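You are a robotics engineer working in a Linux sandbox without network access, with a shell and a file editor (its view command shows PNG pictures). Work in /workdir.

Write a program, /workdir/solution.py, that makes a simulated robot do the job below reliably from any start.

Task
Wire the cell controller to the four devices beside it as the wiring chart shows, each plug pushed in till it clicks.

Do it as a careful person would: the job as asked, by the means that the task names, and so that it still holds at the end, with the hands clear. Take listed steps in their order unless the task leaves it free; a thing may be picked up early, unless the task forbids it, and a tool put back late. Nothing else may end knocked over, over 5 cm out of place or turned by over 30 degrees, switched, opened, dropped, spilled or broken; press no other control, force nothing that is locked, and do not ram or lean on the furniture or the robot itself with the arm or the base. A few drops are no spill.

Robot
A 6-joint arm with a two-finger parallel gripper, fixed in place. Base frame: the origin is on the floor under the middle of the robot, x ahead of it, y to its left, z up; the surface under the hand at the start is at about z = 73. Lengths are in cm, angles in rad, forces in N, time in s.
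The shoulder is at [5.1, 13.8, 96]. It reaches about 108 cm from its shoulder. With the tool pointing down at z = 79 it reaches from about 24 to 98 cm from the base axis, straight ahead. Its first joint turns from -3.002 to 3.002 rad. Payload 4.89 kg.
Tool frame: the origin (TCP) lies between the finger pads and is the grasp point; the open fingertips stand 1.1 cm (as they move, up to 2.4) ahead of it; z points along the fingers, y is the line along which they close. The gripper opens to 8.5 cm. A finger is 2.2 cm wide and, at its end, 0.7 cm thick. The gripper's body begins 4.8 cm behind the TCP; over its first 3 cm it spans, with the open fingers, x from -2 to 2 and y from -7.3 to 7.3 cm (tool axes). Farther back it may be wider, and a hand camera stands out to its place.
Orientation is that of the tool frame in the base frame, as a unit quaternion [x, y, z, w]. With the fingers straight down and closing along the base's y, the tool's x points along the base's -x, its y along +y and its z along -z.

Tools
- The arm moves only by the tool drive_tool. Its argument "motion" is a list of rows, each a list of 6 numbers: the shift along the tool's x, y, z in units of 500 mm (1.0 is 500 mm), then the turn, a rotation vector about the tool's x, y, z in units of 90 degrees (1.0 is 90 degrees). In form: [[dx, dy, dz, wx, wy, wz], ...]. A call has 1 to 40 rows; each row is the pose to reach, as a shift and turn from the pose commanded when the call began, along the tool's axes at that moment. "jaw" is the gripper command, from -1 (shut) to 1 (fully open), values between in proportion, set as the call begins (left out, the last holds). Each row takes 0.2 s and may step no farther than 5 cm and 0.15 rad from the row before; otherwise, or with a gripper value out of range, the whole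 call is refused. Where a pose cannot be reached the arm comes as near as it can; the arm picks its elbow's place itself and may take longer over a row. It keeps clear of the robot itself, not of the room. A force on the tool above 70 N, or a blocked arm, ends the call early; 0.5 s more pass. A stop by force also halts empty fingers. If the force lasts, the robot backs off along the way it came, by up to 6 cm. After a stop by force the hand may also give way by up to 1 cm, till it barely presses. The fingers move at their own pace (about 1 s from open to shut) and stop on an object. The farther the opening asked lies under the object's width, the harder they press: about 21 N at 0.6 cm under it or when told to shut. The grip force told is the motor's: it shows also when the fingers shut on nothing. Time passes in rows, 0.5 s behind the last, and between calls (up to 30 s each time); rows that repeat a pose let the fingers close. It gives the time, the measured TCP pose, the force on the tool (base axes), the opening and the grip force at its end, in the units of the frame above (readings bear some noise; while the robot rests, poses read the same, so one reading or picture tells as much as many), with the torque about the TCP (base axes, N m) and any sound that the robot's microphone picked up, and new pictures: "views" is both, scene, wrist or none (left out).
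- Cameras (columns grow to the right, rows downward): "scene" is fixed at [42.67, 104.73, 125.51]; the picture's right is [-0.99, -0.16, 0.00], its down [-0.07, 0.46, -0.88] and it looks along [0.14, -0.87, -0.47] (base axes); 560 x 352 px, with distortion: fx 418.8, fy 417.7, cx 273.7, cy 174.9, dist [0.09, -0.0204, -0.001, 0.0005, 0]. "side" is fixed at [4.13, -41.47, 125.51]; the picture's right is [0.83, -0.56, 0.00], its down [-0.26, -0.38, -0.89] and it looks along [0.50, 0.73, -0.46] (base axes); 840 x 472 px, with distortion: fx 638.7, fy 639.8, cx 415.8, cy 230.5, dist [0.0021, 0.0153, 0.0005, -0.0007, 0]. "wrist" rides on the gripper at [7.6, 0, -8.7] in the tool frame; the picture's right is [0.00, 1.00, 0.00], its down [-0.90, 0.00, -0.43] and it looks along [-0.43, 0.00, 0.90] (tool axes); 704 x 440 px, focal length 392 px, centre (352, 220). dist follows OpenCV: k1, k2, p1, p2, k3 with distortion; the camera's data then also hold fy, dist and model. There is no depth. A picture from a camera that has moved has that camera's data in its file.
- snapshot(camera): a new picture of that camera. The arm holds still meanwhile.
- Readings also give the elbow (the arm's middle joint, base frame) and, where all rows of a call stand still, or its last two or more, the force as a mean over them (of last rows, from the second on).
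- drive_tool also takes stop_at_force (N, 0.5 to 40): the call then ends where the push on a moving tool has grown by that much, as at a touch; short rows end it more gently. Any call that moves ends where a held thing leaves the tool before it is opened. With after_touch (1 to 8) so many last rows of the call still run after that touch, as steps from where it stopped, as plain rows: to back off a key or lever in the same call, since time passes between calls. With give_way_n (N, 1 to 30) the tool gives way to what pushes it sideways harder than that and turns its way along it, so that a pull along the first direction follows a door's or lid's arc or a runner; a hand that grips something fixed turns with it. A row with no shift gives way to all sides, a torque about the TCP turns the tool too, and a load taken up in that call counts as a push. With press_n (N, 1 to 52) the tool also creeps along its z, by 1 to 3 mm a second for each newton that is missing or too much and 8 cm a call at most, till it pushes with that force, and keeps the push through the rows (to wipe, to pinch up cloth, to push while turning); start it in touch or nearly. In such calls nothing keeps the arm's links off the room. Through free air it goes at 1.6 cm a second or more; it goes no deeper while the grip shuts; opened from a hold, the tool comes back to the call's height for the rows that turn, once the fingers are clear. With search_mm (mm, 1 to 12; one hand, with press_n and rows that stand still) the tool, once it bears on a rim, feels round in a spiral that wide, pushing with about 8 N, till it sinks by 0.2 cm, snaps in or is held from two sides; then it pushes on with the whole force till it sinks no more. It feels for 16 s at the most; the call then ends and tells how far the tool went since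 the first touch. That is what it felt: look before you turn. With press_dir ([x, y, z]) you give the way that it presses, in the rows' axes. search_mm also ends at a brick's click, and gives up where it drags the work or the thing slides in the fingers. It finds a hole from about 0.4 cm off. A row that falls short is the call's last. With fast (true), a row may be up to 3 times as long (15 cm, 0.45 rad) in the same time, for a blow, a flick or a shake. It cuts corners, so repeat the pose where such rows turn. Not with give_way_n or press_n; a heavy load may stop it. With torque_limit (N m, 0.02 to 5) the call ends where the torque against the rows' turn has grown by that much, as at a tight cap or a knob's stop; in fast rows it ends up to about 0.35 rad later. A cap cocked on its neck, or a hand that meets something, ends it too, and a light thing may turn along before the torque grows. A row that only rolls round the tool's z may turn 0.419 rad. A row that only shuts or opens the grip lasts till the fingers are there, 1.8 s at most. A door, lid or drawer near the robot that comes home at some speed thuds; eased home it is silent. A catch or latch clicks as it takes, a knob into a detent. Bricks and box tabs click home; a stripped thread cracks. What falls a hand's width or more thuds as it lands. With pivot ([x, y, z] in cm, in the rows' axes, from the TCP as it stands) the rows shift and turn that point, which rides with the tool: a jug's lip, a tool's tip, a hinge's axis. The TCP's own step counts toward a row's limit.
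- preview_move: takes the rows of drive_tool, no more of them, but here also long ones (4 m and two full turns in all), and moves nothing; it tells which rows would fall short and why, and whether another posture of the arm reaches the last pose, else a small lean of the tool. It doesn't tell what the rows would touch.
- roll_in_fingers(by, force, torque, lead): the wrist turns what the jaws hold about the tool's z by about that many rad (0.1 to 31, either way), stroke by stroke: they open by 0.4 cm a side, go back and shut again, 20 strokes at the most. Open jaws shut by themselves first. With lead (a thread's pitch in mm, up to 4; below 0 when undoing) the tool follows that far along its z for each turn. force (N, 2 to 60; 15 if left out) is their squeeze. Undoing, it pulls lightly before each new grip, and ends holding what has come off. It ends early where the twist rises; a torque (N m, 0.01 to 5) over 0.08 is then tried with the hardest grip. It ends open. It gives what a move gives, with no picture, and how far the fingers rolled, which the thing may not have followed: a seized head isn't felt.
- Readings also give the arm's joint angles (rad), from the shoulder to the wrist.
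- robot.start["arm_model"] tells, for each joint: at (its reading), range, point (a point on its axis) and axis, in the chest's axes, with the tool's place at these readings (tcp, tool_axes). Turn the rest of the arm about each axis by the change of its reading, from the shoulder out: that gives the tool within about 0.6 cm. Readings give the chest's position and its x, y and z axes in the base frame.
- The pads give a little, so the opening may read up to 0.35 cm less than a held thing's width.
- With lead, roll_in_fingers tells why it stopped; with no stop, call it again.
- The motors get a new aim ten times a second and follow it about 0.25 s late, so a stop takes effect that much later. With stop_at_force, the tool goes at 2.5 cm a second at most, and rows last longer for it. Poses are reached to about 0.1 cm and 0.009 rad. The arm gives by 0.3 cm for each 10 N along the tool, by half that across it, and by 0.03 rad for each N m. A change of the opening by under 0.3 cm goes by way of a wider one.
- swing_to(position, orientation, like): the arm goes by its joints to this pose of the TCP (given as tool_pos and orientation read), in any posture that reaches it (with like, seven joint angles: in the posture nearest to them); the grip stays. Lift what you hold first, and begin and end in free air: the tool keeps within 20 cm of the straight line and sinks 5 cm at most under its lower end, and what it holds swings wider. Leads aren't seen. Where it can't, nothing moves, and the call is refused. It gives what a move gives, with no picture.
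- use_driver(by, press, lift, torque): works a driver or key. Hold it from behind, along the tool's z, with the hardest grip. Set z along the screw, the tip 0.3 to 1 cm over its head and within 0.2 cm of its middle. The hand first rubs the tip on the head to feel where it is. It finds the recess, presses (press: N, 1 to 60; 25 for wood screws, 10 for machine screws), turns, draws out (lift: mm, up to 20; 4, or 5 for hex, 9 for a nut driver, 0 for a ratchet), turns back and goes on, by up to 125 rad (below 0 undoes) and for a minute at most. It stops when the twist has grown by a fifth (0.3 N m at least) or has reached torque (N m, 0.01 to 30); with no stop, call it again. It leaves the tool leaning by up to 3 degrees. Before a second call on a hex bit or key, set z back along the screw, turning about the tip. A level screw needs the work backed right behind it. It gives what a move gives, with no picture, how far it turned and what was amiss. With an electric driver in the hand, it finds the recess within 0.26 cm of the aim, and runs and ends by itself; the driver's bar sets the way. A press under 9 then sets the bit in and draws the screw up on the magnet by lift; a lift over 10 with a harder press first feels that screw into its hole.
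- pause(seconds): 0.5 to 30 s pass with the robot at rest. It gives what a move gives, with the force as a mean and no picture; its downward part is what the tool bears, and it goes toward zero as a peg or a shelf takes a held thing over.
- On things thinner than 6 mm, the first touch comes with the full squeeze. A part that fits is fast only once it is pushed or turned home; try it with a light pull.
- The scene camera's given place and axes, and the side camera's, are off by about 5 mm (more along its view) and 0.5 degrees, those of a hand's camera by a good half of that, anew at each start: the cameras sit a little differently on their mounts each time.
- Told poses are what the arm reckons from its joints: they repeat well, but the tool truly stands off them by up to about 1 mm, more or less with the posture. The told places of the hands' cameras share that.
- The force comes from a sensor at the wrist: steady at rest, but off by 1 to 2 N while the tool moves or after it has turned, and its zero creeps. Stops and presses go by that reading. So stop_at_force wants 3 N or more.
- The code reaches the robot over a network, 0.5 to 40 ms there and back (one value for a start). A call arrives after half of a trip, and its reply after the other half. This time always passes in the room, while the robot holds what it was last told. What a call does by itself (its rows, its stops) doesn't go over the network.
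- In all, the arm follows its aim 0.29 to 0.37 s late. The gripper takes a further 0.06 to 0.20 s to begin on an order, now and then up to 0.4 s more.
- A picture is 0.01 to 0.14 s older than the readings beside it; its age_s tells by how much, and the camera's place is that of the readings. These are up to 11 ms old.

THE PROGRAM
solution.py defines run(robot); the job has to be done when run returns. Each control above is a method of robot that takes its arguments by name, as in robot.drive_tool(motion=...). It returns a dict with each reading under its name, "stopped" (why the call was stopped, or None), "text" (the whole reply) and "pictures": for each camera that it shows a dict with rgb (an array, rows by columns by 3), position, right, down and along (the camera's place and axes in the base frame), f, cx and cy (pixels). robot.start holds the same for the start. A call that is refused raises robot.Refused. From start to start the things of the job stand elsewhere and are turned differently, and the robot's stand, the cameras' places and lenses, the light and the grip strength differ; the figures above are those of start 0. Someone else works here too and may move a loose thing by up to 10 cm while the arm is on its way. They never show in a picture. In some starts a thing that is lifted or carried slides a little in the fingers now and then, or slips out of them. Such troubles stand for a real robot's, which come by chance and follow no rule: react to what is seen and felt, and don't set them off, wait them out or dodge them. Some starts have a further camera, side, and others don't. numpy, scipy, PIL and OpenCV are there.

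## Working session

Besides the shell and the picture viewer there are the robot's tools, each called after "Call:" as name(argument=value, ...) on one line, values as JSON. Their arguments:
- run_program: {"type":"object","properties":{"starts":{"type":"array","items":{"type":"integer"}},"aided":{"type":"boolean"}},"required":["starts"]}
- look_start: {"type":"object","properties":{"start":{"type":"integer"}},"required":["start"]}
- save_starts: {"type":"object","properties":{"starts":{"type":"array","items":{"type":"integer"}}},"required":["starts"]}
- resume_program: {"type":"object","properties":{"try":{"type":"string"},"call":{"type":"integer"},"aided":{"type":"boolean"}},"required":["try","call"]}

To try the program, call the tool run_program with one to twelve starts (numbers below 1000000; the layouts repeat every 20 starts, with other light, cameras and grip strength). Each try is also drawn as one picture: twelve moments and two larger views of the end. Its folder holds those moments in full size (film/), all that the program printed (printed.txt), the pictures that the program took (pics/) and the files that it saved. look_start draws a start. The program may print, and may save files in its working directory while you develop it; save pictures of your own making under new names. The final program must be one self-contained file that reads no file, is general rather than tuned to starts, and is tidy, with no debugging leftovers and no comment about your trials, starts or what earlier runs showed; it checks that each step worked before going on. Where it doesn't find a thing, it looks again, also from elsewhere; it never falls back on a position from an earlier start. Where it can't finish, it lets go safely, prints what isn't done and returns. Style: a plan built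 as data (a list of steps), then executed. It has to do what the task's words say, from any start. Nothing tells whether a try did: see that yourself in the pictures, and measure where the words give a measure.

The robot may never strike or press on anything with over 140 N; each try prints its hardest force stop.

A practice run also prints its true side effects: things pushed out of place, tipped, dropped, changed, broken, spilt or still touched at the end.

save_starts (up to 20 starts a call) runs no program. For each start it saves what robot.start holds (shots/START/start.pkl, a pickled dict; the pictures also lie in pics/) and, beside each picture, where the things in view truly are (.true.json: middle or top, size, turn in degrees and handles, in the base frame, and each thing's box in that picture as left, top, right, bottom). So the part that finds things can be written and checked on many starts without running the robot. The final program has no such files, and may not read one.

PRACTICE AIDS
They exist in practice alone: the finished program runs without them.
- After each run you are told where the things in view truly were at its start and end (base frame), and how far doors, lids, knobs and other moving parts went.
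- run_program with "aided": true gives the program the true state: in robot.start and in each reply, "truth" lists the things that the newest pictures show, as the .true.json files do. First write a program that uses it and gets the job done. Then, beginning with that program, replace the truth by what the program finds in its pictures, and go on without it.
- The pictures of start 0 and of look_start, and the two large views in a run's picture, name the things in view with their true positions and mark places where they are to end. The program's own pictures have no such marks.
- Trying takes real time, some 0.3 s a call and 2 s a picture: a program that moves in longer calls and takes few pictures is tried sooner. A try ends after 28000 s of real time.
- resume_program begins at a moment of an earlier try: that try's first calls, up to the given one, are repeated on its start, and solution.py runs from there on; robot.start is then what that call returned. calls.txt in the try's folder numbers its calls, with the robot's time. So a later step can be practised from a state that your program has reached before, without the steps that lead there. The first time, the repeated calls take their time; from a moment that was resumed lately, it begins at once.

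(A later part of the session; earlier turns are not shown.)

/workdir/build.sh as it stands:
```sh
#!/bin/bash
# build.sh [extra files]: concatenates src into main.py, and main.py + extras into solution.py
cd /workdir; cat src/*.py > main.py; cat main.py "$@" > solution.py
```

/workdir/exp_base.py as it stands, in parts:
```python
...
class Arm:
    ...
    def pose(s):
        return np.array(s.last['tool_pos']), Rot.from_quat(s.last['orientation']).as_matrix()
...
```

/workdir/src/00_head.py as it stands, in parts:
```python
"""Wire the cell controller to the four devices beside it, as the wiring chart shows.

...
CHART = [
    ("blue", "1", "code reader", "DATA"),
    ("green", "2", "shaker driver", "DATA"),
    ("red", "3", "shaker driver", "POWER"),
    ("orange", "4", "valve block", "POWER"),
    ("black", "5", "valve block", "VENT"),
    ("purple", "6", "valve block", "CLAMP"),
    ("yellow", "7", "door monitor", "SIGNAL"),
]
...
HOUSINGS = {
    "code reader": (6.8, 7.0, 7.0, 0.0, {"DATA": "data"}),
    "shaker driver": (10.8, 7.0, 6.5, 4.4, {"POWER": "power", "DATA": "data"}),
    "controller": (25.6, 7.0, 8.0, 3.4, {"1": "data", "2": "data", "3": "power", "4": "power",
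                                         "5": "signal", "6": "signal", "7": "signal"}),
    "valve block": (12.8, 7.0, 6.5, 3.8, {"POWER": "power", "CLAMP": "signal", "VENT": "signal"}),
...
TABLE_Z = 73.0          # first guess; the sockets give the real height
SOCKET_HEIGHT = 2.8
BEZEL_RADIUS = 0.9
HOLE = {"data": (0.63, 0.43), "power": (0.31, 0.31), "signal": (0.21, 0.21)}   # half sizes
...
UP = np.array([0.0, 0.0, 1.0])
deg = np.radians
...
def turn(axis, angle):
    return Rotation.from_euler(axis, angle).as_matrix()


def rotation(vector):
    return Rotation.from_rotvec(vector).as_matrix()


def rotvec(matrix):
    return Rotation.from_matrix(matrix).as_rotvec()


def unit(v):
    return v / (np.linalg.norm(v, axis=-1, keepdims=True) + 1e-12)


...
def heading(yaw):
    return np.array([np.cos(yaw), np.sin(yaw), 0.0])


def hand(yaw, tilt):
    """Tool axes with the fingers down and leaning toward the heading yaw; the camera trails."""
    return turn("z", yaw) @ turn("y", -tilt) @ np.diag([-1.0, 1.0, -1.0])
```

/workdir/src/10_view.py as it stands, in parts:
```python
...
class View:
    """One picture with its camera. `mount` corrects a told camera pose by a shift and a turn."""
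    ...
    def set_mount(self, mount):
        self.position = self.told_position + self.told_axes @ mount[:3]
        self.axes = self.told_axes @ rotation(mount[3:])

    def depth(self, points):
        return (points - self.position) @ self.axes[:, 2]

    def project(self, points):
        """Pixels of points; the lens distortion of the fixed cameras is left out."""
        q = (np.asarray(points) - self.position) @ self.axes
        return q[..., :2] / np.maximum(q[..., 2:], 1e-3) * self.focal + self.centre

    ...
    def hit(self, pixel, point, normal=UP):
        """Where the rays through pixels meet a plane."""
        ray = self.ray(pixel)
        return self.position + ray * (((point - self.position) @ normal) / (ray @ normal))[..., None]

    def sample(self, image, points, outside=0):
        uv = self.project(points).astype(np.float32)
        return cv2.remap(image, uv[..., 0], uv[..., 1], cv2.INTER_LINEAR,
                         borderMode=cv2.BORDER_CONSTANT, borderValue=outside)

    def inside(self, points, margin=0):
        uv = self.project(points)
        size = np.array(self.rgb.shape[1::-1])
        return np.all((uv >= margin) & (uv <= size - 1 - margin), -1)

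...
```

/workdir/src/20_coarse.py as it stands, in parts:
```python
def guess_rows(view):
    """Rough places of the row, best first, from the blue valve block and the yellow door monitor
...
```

```bash
cd /workdir; cat > src/15_arm.py <<'E'
# ---------------------------------------------------------------- arm

CAMERA_IN_TOOL = np.array([7.6, 0.0, -8.7])
CAMERA_LEAN = np.arctan2(0.431, 0.902)
WIDE_OPEN = 8.5


class Arm:
    """Absolute moves on top of drive_tool, whose rows count from the commanded pose."""

    def __init__(self, robot):
        self.robot = robot
        self.reply = robot.start
        self.mount = np.zeros(6)
        self.aim, self.aim_axes = self.position, self.axes
        model = robot.start["arm_model"]
        point, axis = np.array(model["point"]), np.array(model["axis"])
        tcp, along = np.array(model["tcp"]), np.array(model["tool_axes"])[2]
        wrist = point[6] + along * ((point[5] - point[6]) @ along)
        self.shoulder = np.array(robot.start["chest position"]) + point[0]
        self.hand_length = np.linalg.norm(tcp - wrist)
        self.wrist_length = np.linalg.norm(wrist - point[5])
        self.side_step = (point[5] - point[0]) @ axis[1]
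        self.arm_length = sum(np.linalg.norm(np.cross(point[b] - point[a], axis[1])) for a, b in ((1, 3), (3, 4)))

    @property
    def position(self):
        return np.array(self.reply["tool_pos"], float)

    @property
    def axes(self):
        return Rotation.from_quat(self.reply["orientation"]).as_matrix()

    @property
    def force(self):
        return np.array(self.reply.get("mean force", self.reply["contact_force"]), float)

    @property
    def opening(self):
        return self.reply["grip_width"]

    def reaches(self, position, axes):
        """Whether the pose leaves the elbow bent and the wrist clear of the robot's foot."""
        wrist = position - self.hand_length * axes[:, 2] - self.shoulder
        out = np.hypot(*wrist[:2])
        if out < self.side_step + 12:
            return False
        across = heading(np.arctan2(wrist[1], wrist[0]) - np.arcsin(self.side_step / out) + np.pi / 2)
        forearm_end = wrist - self.side_step * across - self.wrist_length * unit(np.cross(axes[:, 2], across))
        return np.linalg.norm(forearm_end) < self.arm_length - 1.3

    def move(self, *poses, step=4.0, rest=0, opening=None, **options):
        """Straight lines through poses (position, axes), `rest` rows of standing still at the end."""
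        path, (p0, r0) = [], (self.aim, self.aim_axes)
        for p1, r1 in poses:
            swing = rotvec(r0.T @ r1)
            count = int(max(np.linalg.norm(p1 - p0) / step, np.linalg.norm(swing) / min(0.13, 0.06 * step))) + 1
            path += [(p0 + (p1 - p0) * k / count, r0 @ rotation(swing * k / count)) for k in range(1, count + 1)]
            p0, r0 = p1, r1
        path += [(p0, r0)] * (rest if path else max(rest, 1))
        if opening is not None:
            options["jaw"] = float(np.clip(2 * opening / WIDE_OPEN - 1, -1, 1))
        views = options.pop("views", "none")
        while path:
            part, path = path[:40], path[40:]
            rows = [[*(self.aim_axes.T @ (p - self.aim) / 50), *(rotvec(self.aim_axes.T @ r) / (np.pi / 2))]
                    for p, r in part]
            self.reply = self.robot.drive_tool(motion=[[float(v) for v in row] for row in rows],
                                               views="none" if path else views, **options)
            self.aim, self.aim_axes = part[-1]
            if self.reply["stopped"]:
                self.aim, self.aim_axes = self.position, self.axes
                return False
        if rest >= 2 and np.linalg.norm(self.force) < 3.5:
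            self.aim, self.aim_axes = self.position, self.axes
        return True

    def shift(self, by, **options):
        return self.move((self.aim + by, self.aim_axes), **options)

    def look(self, *poses, **options):
        """Goes through the poses, comes to rest and gives the wrist camera's view."""
        self.move(*poses, rest=2, views="wrist", **options)
        if "wrist" not in self.reply.get("pictures", {}):
            self.reply = {**self.reply, "pictures": self.robot.snapshot(camera="wrist")["pictures"]}
        return View(self.reply["pictures"]["wrist"], self.mount, self.opening)

    def viewpoint(self, target, yaw, tilt, distance, lean=0.0):
        """The pose whose camera sees the target from that distance, `lean` above the picture's middle.
        The hand is tilted further where the arm would not reach."""
        while True:
            axes = hand(yaw, tilt)
            angle = tilt + CAMERA_LEAN - lean
            sight = np.sin(angle) * heading(yaw) - np.cos(angle) * UP
            position = target - distance * sight - axes @ CAMERA_IN_TOOL
            if self.reaches(position, axes) or tilt > deg(40):
                return position, axes
            tilt += deg(2)


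E
cat > src/25_row.py <<'E'
# ---------------------------------------------------------------- the row of housings

@dataclass
class Row:
    origin: np.ndarray
    yaw: float
    offsets: dict       # housing -> y of its middle

    @property
    def axes(self):
        return turn("z", self.yaw)

    def world(self, local):
        return np.asarray(local, float) @ self.axes.T + self.origin

    def local(self, world):
        return (np.asarray(world, float) - self.origin) @ self.axes

    def socket(self, housing, name):
        return self.world([0.0, self.offsets[housing] + socket_offsets(housing)[name], SOCKET_HEIGHT])

    def sockets(self):
        return [(housing, name) for housing in self.offsets for name in HOUSINGS[housing][4]]


def socket_offsets(housing):
    pitch, names = HOUSINGS[housing][3:]
    return {name: pitch * ((len(names) - 1) / 2 - k) for k, name in enumerate(names)}


def socket_layers(u, v, kind, blur):
    """What a socket's picture is made of, over the plane of its face: hole, bezel and its outline."""
    radius = np.hypot(u, v)
    a, b = HOLE[kind]
    hole = np.maximum(np.abs(u) - a, np.abs(v) - b) if kind == "data" else radius - a
    return np.stack([0.5 - 0.5 * np.tanh(hole / blur),
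                     0.5 - 0.5 * np.tanh((radius - BEZEL_RADIUS) / blur),
                     np.exp(-((radius - BEZEL_RADIUS) / (1.3 * blur)) ** 2)], -1)


def spot_sockets(view, middle, yaw):
    """Sockets on a face that lies roughly through `middle`: (point, kind, score)."""
    scale, reach = 11, 13
    left = heading(yaw + np.pi / 2)
    u, v = np.meshgrid(np.arange(-45, 45, 1 / scale), np.arange(-8, 8, 1 / scale))
    points = middle + u[..., None] * left + v[..., None] * UP
    face = view.sample(view.rgb.astype(np.float32), points)
    ku, kv = np.meshgrid(*[np.arange(-reach, reach + 1) / scale] * 2)
    window = np.hypot(ku, kv) < 1.2

    def weigh(image, weights):
        kernel = np.zeros(window.shape, np.float32)
        kernel[window] = weights
        return cv2.filter2D(image, -1, kernel)

    mean = weigh(face, 1 / window.sum())
    spread = (weigh(face ** 2, 1.0) - window.sum() * mean ** 2).sum(-1) + 40 * window.sum()
    scores = []
    for kind in HOLE:
        layers = socket_layers(ku[window], kv[window], kind, 0.09)
        basis, mix = np.linalg.qr(layers - layers.mean(0))
        parts = np.stack([weigh(face, b) for b in basis.T], -1)
        hole = (parts @ np.linalg.inv(mix)[0]).mean(-1)
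        scores.append(np.where(hole < -0.25 * mean.mean(-1), (parts ** 2).sum((-1, -2)) / spread, 0))
    best = np.max(scores, 0).astype(np.float32) * view.inside(points, 14)
    peaks = (best > 0.55) & (best == cv2.dilate(best, np.ones((21, 21), np.uint8)))
    return [(view.hit(view.project(points[i, j]), UP * (TABLE_Z + SOCKET_HEIGHT)),
             list(HOLE)[np.argmax([s[i, j] for s in scores])], best[i, j]) for i, j in zip(*np.nonzero(peaks))]


def match_row(spots, valve, yaw):
    """Lays the housings' socket patterns on spotted sockets, outward from the valve block."""
    if len(spots) < 8:
        return None
    points = np.array([s[0] for s in spots])
    kinds = np.array([s[1] for s in spots])
    best = None
    for a, b in itertools.combinations(points, 2):
        left = unit(b - a) * np.sign((b - a) @ heading(yaw + np.pi / 2))
        if np.linalg.norm(b - a) < 10 or left @ heading(yaw + np.pi / 2) < np.cos(deg(20)):
            continue
        off = np.abs((points - a) @ np.cross(left, UP))
        support = np.sum(np.clip(1 - (off / 0.8) ** 2, 0, 1) * [s[2] for s in spots])
        if best is None or support > best[0]:
            best = support, a, left, off < 0.8
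    if best is None:
        return None
    _, anchor, left, on_line = best
    along, kinds = (points[on_line] - anchor) @ left, kinds[on_line]

    def place(housing, low, high):
        places = np.arange(low, high, 0.05)
        fits = np.array([np.max(np.exp(-((places[:, None] + offset - along) / 0.45) ** 2)
                                * np.where(kinds == HOUSINGS[housing][4][name], 1.0, 0.6), 1)
                         for name, offset in socket_offsets(housing).items()]).mean(0)
        return places[np.argmax(fits)] if fits.max() > 0.55 else None

    start = (valve - anchor) @ left
    offsets = {"valve block": place("valve block", start - 9, start + 9)}
    for housing, beside, side in (("door monitor", "valve block", -1), ("controller", "valve block", 1),
                                  ("shaker driver", "controller", 1), ("code reader", "shaker driver", 1)):
        if offsets[beside] is None:
            return None
        touching = offsets[beside] + side * (HOUSINGS[housing][0] + HOUSINGS[beside][0]) / 2
        offsets[housing] = place(housing, *sorted((touching, touching + side * 9)))
    if None in offsets.values():
        return None
    origin = anchor + offsets["controller"] * left - SOCKET_HEIGHT * UP
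    return Row(origin, np.arctan2(-left[0], left[1]), {h: offsets[h] - offsets["controller"] for h in HOUSINGS})


def centre_socket(view, point, yaw, kind, hidden=None, reach=0.6):
    """The pixel of the socket's middle near `point`, or None if no socket shows there."""
    if not view.inside(point, 1.0 * view.focal[0] / view.depth(point)):
        return None
    size = view.depth(point) / view.focal[0]
    span = int((1.3 + reach) / size)
    pixels = np.stack(np.meshgrid(*[np.arange(-span, span + 1)] * 2), -1).reshape(-1, 2)
    pixels = pixels + np.round(view.project(point)).astype(int)
    pixels = pixels[np.all((pixels >= 0) & (pixels < view.rgb.shape[1::-1]), 1)]
    if hidden is not None:
        pixels = pixels[~hidden[pixels[:, 1], pixels[:, 0]]]
    frame = np.stack([heading(yaw + np.pi / 2), UP], 1)
    plane = (view.hit(pixels, point, heading(yaw)) - point) @ frame
    colour = view.rgb[pixels[:, 1], pixels[:, 0]].astype(float)

    def solve(x, chosen):
        u, v = (plane[chosen] - x[:2]).T
        layers = np.c_[socket_layers(u, v, kind, abs(x[2]) + 0.01), np.ones(len(u)), u, v]
        weights = np.linalg.lstsq(layers, colour[chosen], rcond=None)[0]
        return layers @ weights - colour[chosen], weights

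    def around(x):
        return np.linalg.norm(plane - x[:2], axis=1) < 1.15

    def misfit(x):
        chosen = around(x)
        if chosen.sum() < 0.5 / size ** 2:
            return 1.0
        rest, weights = solve(x, chosen)
        return np.sum(rest ** 2) / (np.sum(colour[chosen].var(0) + 20) * chosen.sum()) if weights[0].sum() < 0 else 1.0

    grid = np.arange(-reach, reach + 0.01, 0.2)
    x = min((np.array([u, v, 0.14]) for u in grid for v in grid), key=misfit)
    if misfit(x) > 0.7:
        return None
    for _ in range(2):
        chosen = around(x)
        x = least_squares(lambda x: solve(x, chosen)[0].ravel(), x, x_scale=0.05, max_nfev=12).x
    return view.project(point + frame @ x[:2]) if misfit(x) < 0.2 and np.abs(x[:2]).max() < reach + 0.2 else None


def adjust_row(row, views, reach):
    """Fits the row and the camera's true place on its mount to the sockets in the views.
    Gives the row, the mount and how many good sightings each housing has."""
    sightings = []
    for view in views:
        for housing, name in row.sockets():
            pixel = centre_socket(view, row.socket(housing, name), row.yaw, HOUSINGS[housing][4][name], reach=reach)
            if pixel is not None:
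                sightings.append((view, housing, name, pixel))
    devices = [h for h in HOUSINGS if h != "controller"]

    def unpack(x):
        return Row(x[6:9], x[9], {h: x[10 + devices.index(h)] if h in devices else 0.0 for h in HOUSINGS})

    def errors(x):
        for view in views:
            view.set_mount(x[:6])
        trial = unpack(x)
        return np.array([view.project(trial.socket(h, n)) - pixel for view, h, n, pixel in sightings]).reshape(-1, 2)

    first = np.r_[np.zeros(6), row.origin[:2], TABLE_Z, row.yaw, [row.offsets[h] for h in devices]]
    doubt = np.r_[[0.2] * 3, [0.004] * 3, 5, 5, 0.15, 0.2, [5] * len(devices)]
    x = least_squares(lambda x: np.r_[errors(x).ravel() / 0.4, (x - first) / doubt], first,
                      x_scale=doubt, loss="soft_l1").x
    good = np.linalg.norm(errors(x), axis=1) < 2
    return unpack(x), x[:6], {h: sum(ok and s[1] == h for ok, s in zip(good, sightings)) for h in HOUSINGS}


E
cat > exp_survey.py <<'E'
def run(robot):
    import time
    arm = Arm(robot)
    guesses = sorted((g for p in robot.start["pictures"].values() for g in guess_rows(View(p))), key=lambda g: -g[0])
    _, valve, yaw = guesses[0]
    left = heading(yaw + np.pi / 2)
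    spots = []; views = []
    for k, along in enumerate((8, 42)):
        middle = valve + along * left + SOCKET_HEIGHT * UP
        p, R = arm.viewpoint(middle, yaw, deg(20), 38)
        via = [(np.r_[p[:2], max(p[2], arm.aim[2])], R)] if k == 0 else []
        view = arm.look(*via, (p, R), opening=WIDE_OPEN)
        views.append(view)
        t = time.time()
        s = spot_sockets(view, middle, yaw); print(time.time() - t, [(q[0].round(1).tolist(), q[1], round(float(q[2]), 2)) for q in s]); spots += s
    row = match_row(spots, valve, yaw)
    print(row)
    if row is None: return
    for y, yw, tilt, dist in [(row.offsets['code reader'] - 5, 25, 28, 22), (14, -20, 10, 22), (0, 0, 32, 20), (-14, 25, 10, 22), (row.offsets['door monitor'] + 5, -25, 28, 22)]:
        views.append(arm.look(arm.viewpoint(row.world([0, y, SOCKET_HEIGHT]), row.yaw + deg(yw), deg(tilt), dist)))
        print(arm.reply['tool_pos'], arm.reply['joint angles'], arm.reply['stopped'])
    t = time.time()
    row, mount, n = adjust_row(row, views, 0.8)
    print(time.time() - t, row, mount.round(4), n)
    t = time.time()
    row, mount, n = adjust_row(row, views, 0.2)
    print(time.time() - t, row, mount.round(4), n)
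E
./build.sh exp_survey.py
```

```text
(no output)
```

Call:
run_program(starts=[0,1,5,13,18,19])

```text
start 0: the program ran to its end; ended at 17 s after 7 calls; force stops 0; side effects: none; picture: runs/005_start0/film.png
truly, at the start (base frame, cm): blue lead middle [41.9, 46.2, 73.3]; blue plug middle [52.4, 51.3, 73.7], turned -75.0 degrees; blue plug middle [53.5, 47.0, 73.7], turned -75.0 degrees; green lead middle [52.9, 55.1, 73.3]; green plug middle [63.1, 51.5, 73.7], turned -106.0 degrees; green plug middle [61.8, 47.3, 73.7], turned -106.0 degrees; red lead middle [44.5, 39.5, 73.3]; red plug middle [55.7, 42.3, 73.7], turned -87.0 degrees; red plug middle [55.9, 37.9, 73.7], turned -87.0 degrees; orange lead middle [52.2, 25.7, 73.4]; orange plug middle [63.5, 24.1, 73.7], turned -107.0 degrees; orange plug middle [62.2, 19.9, 73.7], turned -109.0 degrees; black lead middle [48.3, 32.2, 73.4]; black plug middle [60.0, 33.4, 73.7], turned -94.0 degrees; black plug middle [59.5, 29.2, 73.7], turned -94.0 degrees; purple lead middle [52.4, -7.8, 73.3]
truly, at the end (base frame, cm): blue lead middle [41.9, 46.2, 73.3]; blue plug middle [52.4, 51.3, 73.7], turned -75.0 degrees; blue plug middle [53.5, 47.0, 73.7], turned -75.0 degrees; green lead middle [52.9, 55.1, 73.3]; green plug middle [63.1, 51.5, 73.7], turned -106.0 degrees; green plug middle [61.8, 47.3, 73.7], turned -106.0 degrees; red lead middle [44.5, 39.5, 73.3]; red plug middle [55.7, 42.3, 73.7], turned -87.0 degrees; red plug middle [55.9, 37.9, 73.7], turned -87.0 degrees; orange lead middle [52.2, 25.7, 73.4]; orange plug middle [63.5, 24.1, 73.7], turned -107.0 degrees; orange plug middle [62.2, 19.9, 73.7], turned -109.0 degrees; black lead middle [48.3, 32.2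, 73.4]; black plug middle [60.0, 33.4, 73.7], turned -94.0 degrees; black plug middle [59.5, 29.2, 73.7], turned -94.0 degrees; purple lead middle [52.4, -7.8, 73.3]
, ([66.3, -5.2, 75.8], 'signal', 0.84), ([66.3, 4.0, 75.8], 'signal', 0.91), ([66.3, 7.8, 75.8], 'signal', 0.93), ([66.2, 11.6, 75.8], 'power', 0.91), ([66.2, 20.0, 75.8], 'signal', 0.86), ([66.3, 23.4, 75.8], 'signal', 0.87), ([66.2, 26.8, 75.8], 'signal', 0.9), ([66.3, 30.1, 75.8], 'power', 0.85), ([66.2, 33.5, 75.8], 'power', 0.91), ([66.2, 36.8, 75.8], 'data', 0.85), ([66.2, 40.2, 75.8], 'data', 0.85), ([66.2, 49.2, 75.8], 'data', 0.94)]
0.26006317138671875 [([66.3, 20.1, 75.8], 'signal', 0.85), ([66.3, 23.5, 75.8], 'signal', 0.8), ([66.3, 26.9, 75.8], 'signal', 0.85), ([66.3, 30.3, 75.8], 'power', 0.89), ([66.3, 33.7, 75.8], 'power', 0.87), ([66.3, 37.1, 75.8], 'data', 0.82), ([66.3, 40.5, 75.8], 'data', 0.87), ([66.3, 49.5, 75.8], 'data', 0.93), ([66.3, 53.9, 75.8], 'power', 0.88), ([66.3, 63.6, 75.8], 'data', 0.89)]
Row(origin=array([66.25555379, 30.31477055, 73.        ]), yaw=np.float64(0.00032173211851918977), offsets={'code reader': np.float64(33.24999999999988), 'shaker driver': np.float64(21.40000000000005), 'controller': np.float64(0.0), 'valve block': np.float64(-22.54999999999999), 'door monitor': np.float64(-35.50000000000032)})
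[59.91, 55.6, 84.68] [0.66, 0.717, 0.0, 1.6, 2.796, 1.674, 0.195] None
[62.7, 45.69, 86.52] [0.539, 0.66, 0.0, 1.454, 2.222, 1.707, 0.88] None
[60.48, 30.22, 83.23] [0.365, 0.531, 0.0, 2.089, 3.149, 1.763, 0.316] None
[62.83, 14.71, 86.32] [-0.012, 0.356, 0.0, 1.986, 2.501, 1.485, -0.445] None
[60.04, 2.78, 84.87] [-0.131, 0.346, 0.0, 2.286, 3.101, 1.719, 0.269] None
2.7744054794311523 Row(origin=array([66.49247187, 30.51282229, 73.0387885 ]), yaw=np.float64(-0.0002138517751015275), offsets={'code reader': np.float64(33.481533603541834), 'shaker driver': np.float64(21.48564455224422), 'controller': 0.0, 'valve block': np.float64(-22.49864886737559), 'door monitor': np.float64(-35.494483725323114)}) [ 0.1481  0.1789 -0.1001 -0.0004  0.0035  0.0012] {'code reader': 2, 'shaker driver': 7, 'controller': 33, 'valve block': 9, 'door monitor': 2}
1.7395429611206055 Row(origin=array([66.49235238, 30.51226826, 73.03955761]), yaw=np.float64(-0.00022985832994298016), offsets={'code reader': np.float64(33.481622213747364), 'shaker driver': np.float64(21.48540615290402), 'controller': 0.0, 'valve block': np.float64(-22.498553353832442), 'door monitor': np.float64(-35.494611997402686)}) [ 0.1471  0.1801 -0.1003 -0.0004  0.0035  0.0012] {'code reader': 2, 'shaker driver': 7, 'controller': 33, 'valve block': 9, 'door monitor': 2}

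start 1: the program ran to its end; ended at 17 s after 7 calls; force stops 0; side effects: none; picture: runs/005_start1/film.png
truly, at the start (base frame, cm): blue lead middle [62.6, 39.1, 73.4]; blue plug middle [71.1, 47.1, 73.7], turned -57.0 degrees; blue plug middle [73.4, 43.4, 73.7], turned -58.0 degrees; green lead middle [52.3, 50.5, 73.3]; green plug middle [64.0, 50.3, 73.7], turned -102.0 degrees; green plug middle [63.1, 46.0, 73.7], turned -102.0 degrees; red lead middle [58.2, 34.6, 73.3]; red plug middle [69.3, 37.5, 73.7], turned -86.0 degrees; red plug middle [69.6, 33.1, 73.7], turned -87.0 degrees; orange lead middle [61.4, 10.8, 73.3]; orange plug middle [71.2, 16.4, 73.7], turned -67.0 degrees; orange plug middle [72.9, 12.4, 73.7], turned -67.0 degrees; black lead middle [59.4, 24.5, 73.3]; black plug middle [70.5, 27.9, 73.7], turned -84.0 degrees; black plug middle [71.0, 23.5, 73.7], turned -84.0 degrees; purple lead middle [50.9, -2.0, 73.3]
truly, at the end (base frame, cm): blue lead middle [62.6, 39.1, 73.4]; blue plug middle [71.1, 47.1, 73.7], turned -57.0 degrees; blue plug middle [73.4, 43.4, 73.7], turned -58.0 degrees; green lead middle [52.3, 50.5, 73.3]; green plug middle [64.0, 50.3, 73.7], turned -102.0 degrees; green plug middle [63.1, 46.0, 73.7], turned -102.0 degrees; red lead middle [58.2, 34.6, 73.3]; red plug middle [69.3, 37.5, 73.7], turned -86.0 degrees; red plug middle [69.6, 33.1, 73.7], turned -87.0 degrees; orange lead middle [61.4, 10.8, 73.3]; orange plug middle [71.2, 16.4, 73.7], turned -67.0 degrees; orange plug middle [72.9, 12.4, 73.7], turned -67.0 degrees; black lead middle [59.4, 24.5, 73.3]; black plug middle [70.5, 27.9, 73.7], turned -84.0 degrees; black plug middle [71.0, 23.5, 73.7], turned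 -84.0 degrees; purple lead middle [50.9, -2.0, 73.3]
2), ([76.7, 22.3, 75.8], 'signal', 0.86), ([76.7, 25.6, 75.8], 'power', 0.89), ([76.7, 29.0, 75.8], 'power', 0.86), ([76.7, 32.5, 75.8], 'data', 0.84), ([76.7, 7.0, 75.8], 'power', 0.91), ([76.7, 15.4, 75.8], 'signal', 0.92), ([76.8, 18.9, 75.8], 'signal', 0.87), ([76.8, -9.7, 75.8], 'signal', 0.86), ([76.8, -0.6, 75.8], 'signal', 0.89), ([76.8, 3.1, 75.8], 'signal', 0.89)]
0.2700979709625244 [([76.6, 45.0, 75.8], 'data', 0.94), ([76.7, 49.4, 75.8], 'power', 0.91), ([76.7, 59.2, 75.8], 'data', 0.92), ([76.7, 29.2, 75.8], 'power', 0.89), ([76.7, 32.5, 75.8], 'data', 0.9), ([76.7, 35.9, 75.8], 'data', 0.89), ([76.7, 15.6, 75.8], 'signal', 0.88), ([76.8, 19.0, 75.8], 'signal', 0.85), ([76.8, 22.3, 75.8], 'signal', 0.86), ([76.8, 25.7, 75.8], 'power', 0.88), ([88.1, 29.3, 75.8], 'power', 0.65), ([88.2, 63.6, 75.8], 'power', 0.55)]
Row(origin=array([76.71643669, 25.63767446, 73.        ]), yaw=np.float64(0.0030852001203052646), offsets={'code reader': np.float64(33.59999999999987), 'shaker driver': np.float64(21.60000000000005), 'controller': np.float64(0.0), 'valve block': np.float64(-22.449999999999992), 'door monitor': np.float64(-35.34999999999991)})
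[70.4, 51.19, 84.76] [0.522, 0.798, 0.0, 1.44, 2.724, 1.618, 0.073] None
[73.19, 40.97, 86.43] [0.414, 0.778, 0.0, 1.25, 2.155, 1.691, 0.75] None
[70.85, 25.65, 83.22] [0.222, 0.627, 0.0, 1.888, 3.06, 1.681, 0.183] None
[73.29, 9.97, 86.4] [-0.082, 0.532, 0.0, 1.693, 2.379, 1.484, -0.51] None
[70.56, -1.78, 84.77] [-0.194, 0.506, 0.0, 2.004, 2.986, 1.684, 0.211] None
1.8267335891723633 Row(origin=array([76.55994856, 25.50133585, 73.09933618]), yaw=np.float64(0.000534710980203166), offsets={'code reader': np.float64(33.54243357524023), 'shaker driver': np.float64(21.52931578383535), 'controller': 0.0, 'valve block': np.float64(-22.504651423955544), 'door monitor': np.float64(-35.52627577391499)}) [-0.053  -0.1496 -0.2767 -0.0029 -0.0032  0.0012] {'code reader': 2, 'shaker driver': 7, 'controller': 35, 'valve block': 9, 'door monitor': 2}
0.7817072868347168 Row(origin=array([76.55983527, 25.50199887, 73.09884962]), yaw=np.float64(0.0005429777316146541), offsets={'code reader': np.float64(33.542342392998265), 'shaker driver': np.float64(21.529291612734994), 'controller': 0.0, 'valve block': np.float64(-22.504711155242678), 'door monitor': np.float64(-35.526606608446805)}) [-0.0523 -0.1499 -0.2762 -0.0029 -0.0032  0.0012] {'code reader': 2, 'shaker driver': 7, 'controller': 35, 'valve block': 9, 'door monitor': 2}

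start 5: the program ran to its end; ended at 17 s after 7 calls; force stops 0; side effects: none; picture: runs/005_start5/film.png
truly, at the start (base frame, cm): blue lead middle [41.5, 49.4, 73.4]; blue plug middle [53.0, 52.8, 73.7], turned -82.0 degrees; blue plug middle [52.8, 48.6, 73.7], turned -81.0 degrees; green lead middle [51.1, 53.8, 73.3]; green plug middle [62.7, 53.8, 73.7], turned -101.0 degrees; green plug middle [61.9, 49.4, 73.7], turned -101.0 degrees; red lead middle [47.4, 43.7, 73.5]; red plug middle [58.7, 44.6, 73.7], turned -94.0 degrees; red plug middle [58.4, 40.2, 73.7], turned -95.0 degrees; orange lead middle [48.0, 19.6, 73.3]; orange plug middle [58.5, 24.3, 73.7], turned -77.0 degrees; orange plug middle [59.5, 20.1, 73.7], turned -77.0 degrees; black lead middle [50.9, 29.8, 73.3]; black plug middle [61.2, 35.4, 73.7], turned -73.0 degrees; black plug middle [62.5, 31.2, 73.7], turned -73.0 degrees; purple lead middle [53.0, -9.4, 73.3]
truly, at the end (base frame, cm): blue lead middle [41.5, 49.4, 73.4]; blue plug middle [53.0, 52.8, 73.7], turned -82.0 degrees; blue plug middle [52.8, 48.6, 73.7], turned -81.0 degrees; green lead middle [51.1, 53.8, 73.3]; green plug middle [62.7, 53.8, 73.7], turned -101.0 degrees; green plug middle [61.9, 49.4, 73.7], turned -101.0 degrees; red lead middle [47.4, 43.7, 73.5]; red plug middle [58.7, 44.6, 73.7], turned -94.0 degrees; red plug middle [58.4, 40.2, 73.7], turned -95.0 degrees; orange lead middle [48.0, 19.6, 73.3]; orange plug middle [58.5, 24.3, 73.7], turned -77.0 degrees; orange plug middle [59.5, 20.1, 73.7], turned -77.0 degrees; black lead middle [50.9, 29.8, 73.3]; black plug middle [61.2, 35.4, 73.7], turned -73.0 degrees; black plug middle [62.5, 31.2, 73.7], turned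 -73.0 degrees; purple lead middle [53.0, -9.4, 73.3]
[66.3, 23.9, 75.8], 'signal', 0.89), ([66.4, 27.3, 75.8], 'signal', 0.89), ([66.4, 30.8, 75.8], 'power', 0.86), ([66.3, 11.9, 75.8], 'power', 0.88), ([66.4, 20.5, 75.8], 'signal', 0.86), ([66.1, -4.9, 75.8], 'signal', 0.8), ([66.2, 4.3, 75.8], 'signal', 0.89), ([66.3, 8.1, 75.8], 'signal', 0.9), ([78.4, -1.3, 75.8], 'data', 0.6), ([78.9, 35.4, 75.8], 'data', 0.69)]
0.2532930374145508 [([66.4, 64.2, 75.8], 'data', 0.87), ([66.3, 50.0, 75.8], 'data', 0.95), ([66.3, 54.4, 75.8], 'power', 0.88), ([66.2, 37.4, 75.8], 'data', 0.89), ([66.2, 40.8, 75.8], 'data', 0.9), ([66.1, 27.2, 75.8], 'signal', 0.88), ([66.2, 30.6, 75.8], 'power', 0.9), ([66.2, 34.0, 75.8], 'power', 0.88), ([66.1, 20.4, 75.8], 'signal', 0.86), ([66.2, 23.7, 75.8], 'signal', 0.84), ([78.8, 32.8, 75.8], 'power', 0.71), ([79.3, 69.2, 75.8], 'data', 0.83)]
Row(origin=array([66.29412891, 30.53731837, 73.        ]), yaw=np.float64(-0.001840445335028529), offsets={'code reader': np.float64(33.64999999999962), 'shaker driver': np.float64(21.649999999999803), 'controller': np.float64(0.0), 'valve block': np.float64(-22.450000000000053), 'door monitor': np.float64(-35.44999999999997)})
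[60.14, 56.18, 84.73] [0.667, 0.726, 0.0, 1.574, 2.773, 1.681, 0.208] None
[62.73, 45.87, 86.44] [0.539, 0.663, 0.0, 1.452, 2.224, 1.703, 0.885] None
[60.55, 30.56, 83.16] [0.37, 0.536, 0.0, 2.086, 3.156, 1.761, 0.316] None
[62.8, 14.94, 86.47] [-0.005, 0.354, 0.0, 1.981, 2.496, 1.494, -0.435] None
[59.97, 3.01, 84.81] [-0.127, 0.347, 0.0, 2.288, 3.101, 1.719, 0.278] None
3.2025349140167236 Row(origin=array([66.45545824, 30.46540315, 73.0366512 ]), yaw=np.float64(-0.00019038819416853771), offsets={'code reader': np.float64(33.46891088279682), 'shaker driver': np.float64(21.484849179080257), 'controller': 0.0, 'valve block': np.float64(-22.510847219101528), 'door monitor': np.float64(-35.521151834654766)}) [-0.3768  0.0292  0.293  -0.0028  0.0042 -0.0042] {'code reader': 2, 'shaker driver': 6, 'controller': 33, 'valve block': 9, 'door monitor': 2}
1.5586016178131104 Row(origin=array([66.45591981, 30.46664505, 73.03711972]), yaw=np.float64(-0.00019366538096197592), offsets={'code reader': np.float64(33.46958312369301), 'shaker driver': np.float64(21.485211613238782), 'controller': 0.0, 'valve block': np.float64(-22.510838014251163), 'door monitor': np.float64(-35.52117735804759)}) [-0.3755  0.029   0.2923 -0.0029  0.0042 -0.0042] {'code reader': 2, 'shaker driver': 6, 'controller': 33, 'valve block': 9, 'door monitor': 2}

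start 13: the program ran to its end; ended at 18 s after 7 calls; force stops 0; side effects: none; picture: runs/005_start13/film.png
truly, at the start (base frame, cm): blue lead middle [66.9, 4.9, 73.4]; blue plug middle [76.1, -2.4, 73.7], turned -136.0 degrees; blue plug middle [72.7, -5.2, 73.7], turned -140.0 degrees; green lead middle [70.6, 10.7, 73.4]; green plug middle [82.3, 10.3, 73.7], turned -103.0 degrees; green plug middle [81.2, 6.1, 73.7], turned -103.0 degrees; red lead middle [61.3, -4.3, 73.4]; red plug middle [72.2, -10.4, 73.7], turned -126.0 degrees; red plug middle [67.4, -12.6, 73.7], turned -121.0 degrees; orange lead middle [42.3, -15.4, 73.3]; orange plug middle [52.7, -20.3, 73.7], turned -126.0 degrees; orange plug middle [50.1, -23.8, 73.7], turned -126.0 degrees; black lead middle [56.1, -7.1, 73.3]; black plug middle [63.0, -15.8, 73.7], turned -151.0 degrees; black plug middle [59.8, -18.6, 73.7], turned -155.0 degrees; purple lead middle [36.2, -26.5, 73.6]
truly, at the end (base frame, cm): blue lead middle [66.9, 4.9, 73.4]; blue plug middle [76.1, -2.4, 73.7], turned -136.0 degrees; blue plug middle [72.7, -5.2, 73.7], turned -140.0 degrees; green lead middle [70.6, 10.7, 73.4]; green plug middle [82.3, 10.3, 73.7], turned -103.0 degrees; green plug middle [81.2, 6.1, 73.7], turned -103.0 degrees; red lead middle [61.3, -4.3, 73.4]; red plug middle [72.2, -10.4, 73.7], turned -126.0 degrees; red plug middle [67.4, -12.6, 73.7], turned -121.0 degrees; orange lead middle [42.3, -15.4, 73.3]; orange plug middle [52.7, -20.3, 73.7], turned -126.0 degrees; orange plug middle [50.1, -23.8, 73.7], turned -126.0 degrees; black lead middle [56.1, -7.1, 73.3]; black plug middle [63.0, -15.8, 73.7], turned -151.0 degrees; black plug middle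 [59.8, -18.6, 73.7], turned -155.0 degrees; purple lead middle [36.2, -26.5, 73.6]
', 0.8), ([67.5, -19.7, 75.8], 'power', 0.82), ([65.1, -22.1, 75.8], 'power', 0.85), ([62.8, -24.6, 75.8], 'signal', 0.85), ([60.3, -26.9, 75.8], 'signal', 0.88), ([58.0, -29.3, 75.8], 'signal', 0.89), ([52.0, -35.4, 75.8], 'power', 0.89), ([49.3, -38.1, 75.8], 'signal', 0.89), ([46.7, -40.8, 75.8], 'signal', 0.84), ([40.1, -47.3, 75.8], 'signal', 0.88)]
0.26573872566223145 [([88.8, 1.6, 75.8], 'data', 0.77), ([81.9, -5.4, 75.8], 'power', 0.82), ([78.8, -8.5, 75.8], 'data', 0.91), ([72.4, -15.0, 75.8], 'data', 0.82), ([70.0, -17.4, 75.8], 'data', 0.85), ([67.7, -19.8, 75.8], 'power', 0.85), ([65.2, -22.2, 75.8], 'power', 0.87), ([62.9, -24.7, 75.8], 'signal', 0.86), ([60.4, -27.1, 75.8], 'signal', 0.88), ([58.0, -29.6, 75.8], 'signal', 0.85), ([76.4, -31.3, 75.8], 'data', 0.58), ([102.4, -8.1, 75.8], 'data', 0.71)]
Row(origin=array([ 65.19305005, -22.17995128,  73.        ]), yaw=np.float64(-0.783024687015159), offsets={'code reader': np.float64(33.49999999999963), 'shaker driver': np.float64(21.499999999999815), 'controller': np.float64(0.0), 'valve block': np.float64(-22.50000000000005), 'door monitor': np.float64(-35.499999999999964)})
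[78.8, 0.39, 84.76] [-0.148, 0.635, 0.0, 1.758, 2.876, 1.665, 0.176] None
[73.49, -8.87, 86.49] [-0.281, 0.564, 0.0, 1.627, 2.306, 1.705, 0.838] None
[61.15, -18.16, 83.28] [-0.485, 0.469, 0.0, 2.218, 3.225, 1.728, 0.253] None
[51.81, -30.87, 86.48] [-0.88, 0.286, 0.0, 2.077, 2.512, 1.48, -0.525] None
[41.31, -37.34, 84.76] [-1.035, 0.304, 0.0, 2.381, 3.171, 1.658, 0.159] None
1.8484866619110107 Row(origin=array([ 65.04290847, -21.87866828,  73.03864874]), yaw=np.float64(-0.7850783572408191), offsets={'code reader': np.float64(33.49011836809743), 'shaker driver': np.float64(21.48850885080384), 'controller': 0.0, 'valve block': np.float64(-22.506649015126598), 'door monitor': np.float64(-35.500088622582204)}) [-0.1033 -0.1377 -0.2611  0.0011  0.0037  0.0043] {'code reader': 2, 'shaker driver': 6, 'controller': 35, 'valve block': 9, 'door monitor': 2}
1.064584493637085 Row(origin=array([ 65.04297036, -21.87872383,  73.03828831]), yaw=np.float64(-0.7850753211834453), offsets={'code reader': np.float64(33.48984445640522), 'shaker driver': np.float64(21.48879367356235), 'controller': 0.0, 'valve block': np.float64(-22.506534055481712), 'door monitor': np.float64(-35.500220288790864)}) [-0.1031 -0.1382 -0.261   0.0011  0.0037  0.0043] {'code reader': 2, 'shaker driver': 6, 'controller': 35, 'valve block': 9, 'door monitor': 2}

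start 18: the program ran to its end; ended at 19 s after 7 calls; force stops 0; side effects: none; picture: runs/005_start18/film.png
truly, at the start (base frame, cm): blue lead middle [56.0, 51.6, 73.3]; blue plug middle [67.7, 51.1, 73.7], turned -103.0 degrees; blue plug middle [66.7, 46.8, 73.7], turned -103.0 degrees; green lead middle [65.1, 58.4, 73.3]; green plug middle [74.9, 64.6, 73.7], turned -68.0 degrees; green plug middle [76.5, 60.5, 73.7], turned -68.0 degrees; red lead middle [58.3, 39.2, 73.3]; red plug middle [69.7, 40.2, 73.7], turned -96.0 degrees; red plug middle [69.3, 35.8, 73.7], turned -96.0 degrees; orange lead middle [65.1, 19.0, 73.4]; orange plug middle [75.4, 24.4, 73.7], turned -74.0 degrees; orange plug middle [76.4, 20.1, 73.7], turned -75.0 degrees; black lead middle [65.6, 29.8, 73.3]; black plug middle [76.9, 32.5, 73.7], turned -88.0 degrees; black plug middle [77.1, 28.1, 73.7], turned -88.0 degrees; purple lead middle [63.2, -1.2, 73.3]
truly, at the end (base frame, cm): blue lead middle [56.0, 51.6, 73.3]; blue plug middle [67.7, 51.1, 73.7], turned -103.0 degrees; blue plug middle [66.7, 46.8, 73.7], turned -103.0 degrees; green lead middle [65.1, 58.4, 73.3]; green plug middle [74.9, 64.6, 73.7], turned -68.0 degrees; green plug middle [76.5, 60.5, 73.7], turned -68.0 degrees; red lead middle [58.3, 39.2, 73.3]; red plug middle [69.7, 40.2, 73.7], turned -96.0 degrees; red plug middle [69.3, 35.8, 73.7], turned -96.0 degrees; orange lead middle [65.1, 19.0, 73.4]; orange plug middle [75.4, 24.4, 73.7], turned -74.0 degrees; orange plug middle [76.4, 20.1, 73.7], turned -75.0 degrees; black lead middle [65.6, 29.8, 73.3]; black plug middle [76.9, 32.5, 73.7], turned -88.0 degrees; black plug middle [77.1, 28.1, 73.7], turned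 -88.0 degrees; purple lead middle [63.2, -1.2, 73.3]
16 [([81.9, -5.6, 75.8], 'signal', 0.87), ([81.8, 3.8, 75.8], 'signal', 0.91), ([81.8, 7.6, 75.8], 'signal', 0.92), ([81.8, 11.5, 75.8], 'power', 0.93), ([81.6, 20.1, 75.8], 'signal', 0.92), ([81.6, 23.5, 75.8], 'signal', 0.92), ([81.6, 27.0, 75.8], 'signal', 0.91), ([81.5, 30.4, 75.8], 'power', 0.93), ([81.5, 33.8, 75.8], 'power', 0.88), ([81.4, 37.3, 75.8], 'data', 0.89), ([81.4, 40.7, 75.8], 'data', 0.88), ([81.3, 50.0, 75.8], 'data', 0.95)]
0.2477283477783203 [([82.0, 22.9, 75.8], 'signal', 0.87), ([82.0, 26.4, 75.8], 'signal', 0.89), ([81.9, 29.9, 75.8], 'power', 0.92), ([81.9, 33.3, 75.8], 'power', 0.89), ([81.8, 36.8, 75.8], 'data', 0.91), ([81.8, 40.3, 75.8], 'data', 0.9), ([81.6, 49.5, 75.8], 'data', 0.96), ([81.6, 54.0, 75.8], 'power', 0.94), ([81.5, 63.8, 75.8], 'data', 0.89)]
Row(origin=array([81.70599859, 30.42508668, 73.        ]), yaw=np.float64(0.005170408895734894), offsets={'code reader': np.float64(33.399999999999636), 'shaker driver': np.float64(21.299999999999827), 'controller': np.float64(0.0), 'valve block': np.float64(-22.799999999999795), 'door monitor': np.float64(-36.04999999999981)})
[75.26, 55.9, 84.75] [0.541, 0.934, 0.0, 1.166, 2.587, 1.614, 0.087] None
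[78.05, 45.69, 86.47] [0.442, 0.944, 0.0, 0.932, 2.0, 1.691, 0.777] None
[75.84, 30.38, 83.16] [0.281, 0.731, 0.0, 1.677, 2.95, 1.716, 0.237] None
[78.38, 14.83, 86.45] [-0.007, 0.649, 0.0, 1.492, 2.295, 1.492, -0.445] None
[75.64, 2.24, 84.75] [-0.108, 0.592, 0.0, 1.84, 2.897, 1.723, 0.288] None
1.8920128345489502 Row(origin=array([81.42368216, 30.52746112, 72.98884894]), yaw=np.float64(0.0008983752431958695), offsets={'code reader': np.float64(33.40771317784102), 'shaker driver': np.float64(21.462166246567573), 'controller': 0.0, 'valve block': np.float64(-22.515624839672615), 'door monitor': np.float64(-35.50451193821737)}) [ 3.706e-01 -1.667e-01  4.094e-01  2.000e-04 -2.900e-03  7.200e-03] {'code reader': 2, 'shaker driver': 7, 'controller': 34, 'valve block': 9, 'door monitor': 2}
0.9089176654815674 Row(origin=array([81.42442067, 30.52477521, 72.98514724]), yaw=np.float64(0.0008779780648916491), offsets={'code reader': np.float64(33.40806510854344), 'shaker driver': np.float64(21.461976662524613), 'controller': 0.0, 'valve block': np.float64(-22.515434450915887), 'door monitor': np.float64(-35.501634582106284)}) [ 3.683e-01 -1.717e-01  4.123e-01  1.000e-04 -2.900e-03  7.200e-03] {'code reader': 2, 'shaker driver': 7, 'controller': 34, 'valve block': 9, 'door monitor': 2}

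start 19: the program ran to its end; ended at 19 s after 7 calls; force stops 0; side effects: none; picture: runs/005_start19/film.png
truly, at the start (base frame, cm): blue lead middle [77.8, 0.1, 73.3]; blue plug middle [88.0, -5.4, 73.7], turned -128.0 degrees; blue plug middle [85.4, -8.9, 73.7], turned -133.0 degrees; green lead middle [83.8, 7.2, 73.3]; green plug middle [93.6, 0.9, 73.7], turned -134.0 degrees; green plug middle [90.5, -2.3, 73.7], turned -134.0 degrees; red lead middle [70.4, -2.1, 73.4]; red plug middle [76.5, -12.0, 73.7], turned -156.0 degrees; red plug middle [72.5, -13.3, 73.7], turned -164.0 degrees; orange lead middle [52.5, -22.2, 73.3]; orange plug middle [63.0, -26.7, 73.7], turned -124.0 degrees; orange plug middle [60.6, -30.3, 73.7], turned -124.0 degrees; black lead middle [64.4, -15.7, 73.3]; black plug middle [75.1, -20.5, 73.7], turned -126.0 degrees; black plug middle [72.5, -24.1, 73.7], turned -126.0 degrees; purple lead middle [46.2, -33.4, 73.3]
truly, at the end (base frame, cm): blue lead middle [77.8, 0.1, 73.3]; blue plug middle [88.0, -5.4, 73.7], turned -128.0 degrees; blue plug middle [85.4, -8.9, 73.7], turned -133.0 degrees; green lead middle [83.8, 7.2, 73.3]; green plug middle [93.6, 0.9, 73.7], turned -134.0 degrees; green plug middle [90.5, -2.3, 73.7], turned -134.0 degrees; red lead middle [70.4, -2.1, 73.4]; red plug middle [76.5, -12.0, 73.7], turned -156.0 degrees; red plug middle [72.5, -13.3, 73.7], turned -164.0 degrees; orange lead middle [52.5, -22.2, 73.3]; orange plug middle [63.0, -26.7, 73.7], turned -124.0 degrees; orange plug middle [60.6, -30.3, 73.7], turned -124.0 degrees; black lead middle [64.4, -15.7, 73.3]; black plug middle [75.1, -20.5, 73.7], turned -126.0 degrees; black plug middle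 [72.5, -24.1, 73.7], turned -126.0 degrees; purple lead middle [46.2, -33.4, 73.3]
([50.7, -50.7, 75.8], 'signal', 0.89), ([57.2, -44.1, 75.8], 'signal', 0.83), ([59.9, -41.4, 75.8], 'signal', 0.87), ([62.6, -38.7, 75.8], 'power', 0.92), ([68.6, -32.6, 75.8], 'signal', 0.89), ([71.1, -30.2, 75.8], 'signal', 0.82), ([73.4, -27.7, 75.8], 'signal', 0.77), ([76.0, -25.3, 75.8], 'power', 0.85), ([78.2, -22.8, 75.8], 'signal', 0.75), ([80.7, -20.4, 75.8], 'data', 0.74), ([83.1, -18.0, 75.8], 'data', 0.66)]
0.27985501289367676 [([68.5, -32.9, 75.8], 'signal', 0.78), ([71.0, -30.4, 75.8], 'signal', 0.82), ([73.4, -28.0, 75.8], 'signal', 0.72), ([75.8, -25.6, 75.8], 'signal', 0.82), ([78.2, -23.1, 75.8], 'signal', 0.76), ([80.6, -20.7, 75.8], 'data', 0.64), ([83.0, -18.3, 75.8], 'data', 0.7), ([89.4, -11.8, 75.8], 'data', 0.92), ([92.6, -8.6, 75.8], 'signal', 0.89), ([99.5, -1.6, 75.8], 'data', 0.76)]
Row(origin=array([ 75.91820587, -25.32676813,  73.        ]), yaw=np.float64(-0.7817092798144503), offsets={'code reader': np.float64(33.40000000000009), 'shaker driver': np.float64(21.40000000000005), 'controller': np.float64(0.0), 'valve block': np.float64(-22.69999999999999), 'door monitor': np.float64(-35.80000000000031)})
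[89.44, -2.86, 84.77] [-0.173, 0.824, 0.0, 1.386, 2.691, 1.649, 0.15] None
[84.11, -11.88, 86.49] [-0.279, 0.789, 0.0, 1.225, 2.133, 1.707, 0.841] None
[71.77, -21.15, 83.23] [-0.443, 0.625, 0.0, 1.892, 3.049, 1.751, 0.291] None
[62.45, -34.02, 86.41] [-0.777, 0.492, 0.0, 1.761, 2.409, 1.491, -0.424] None
[51.84, -40.72, 84.79] [-0.883, 0.461, 0.0, 2.084, 3.011, 1.731, 0.297] None
3.0156595706939697 Row(origin=array([ 75.59990076, -25.41046979,  72.85923614]), yaw=np.float64(-0.7849988639014519), offsets={'code reader': np.float64(33.46713314005185), 'shaker driver': np.float64(21.489910202653626), 'controller': 0.0, 'valve block': np.float64(-22.493490961842287), 'door monitor': np.float64(-35.487280083749425)}) [-0.1166 -0.4788  0.303  -0.0063 -0.0014  0.0033] {'code reader': 2, 'shaker driver': 7, 'controller': 35, 'valve block': 9, 'door monitor': 2}
1.4616014957427979 Row(origin=array([ 75.60217114, -25.41009795,  72.86208325]), yaw=np.float64(-0.7849973263283687), offsets={'code reader': np.float64(33.46822775589014), 'shaker driver': np.float64(21.487659647159408), 'controller': 0.0, 'valve block': np.float64(-22.49398121109632), 'door monitor': np.float64(-35.48682760004343)}) [-0.1181 -0.4763  0.3001 -0.0063 -0.0013  0.0033] {'code reader': 2, 'shaker driver': 6, 'controller': 35, 'valve block': 9, 'door monitor': 2}
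```

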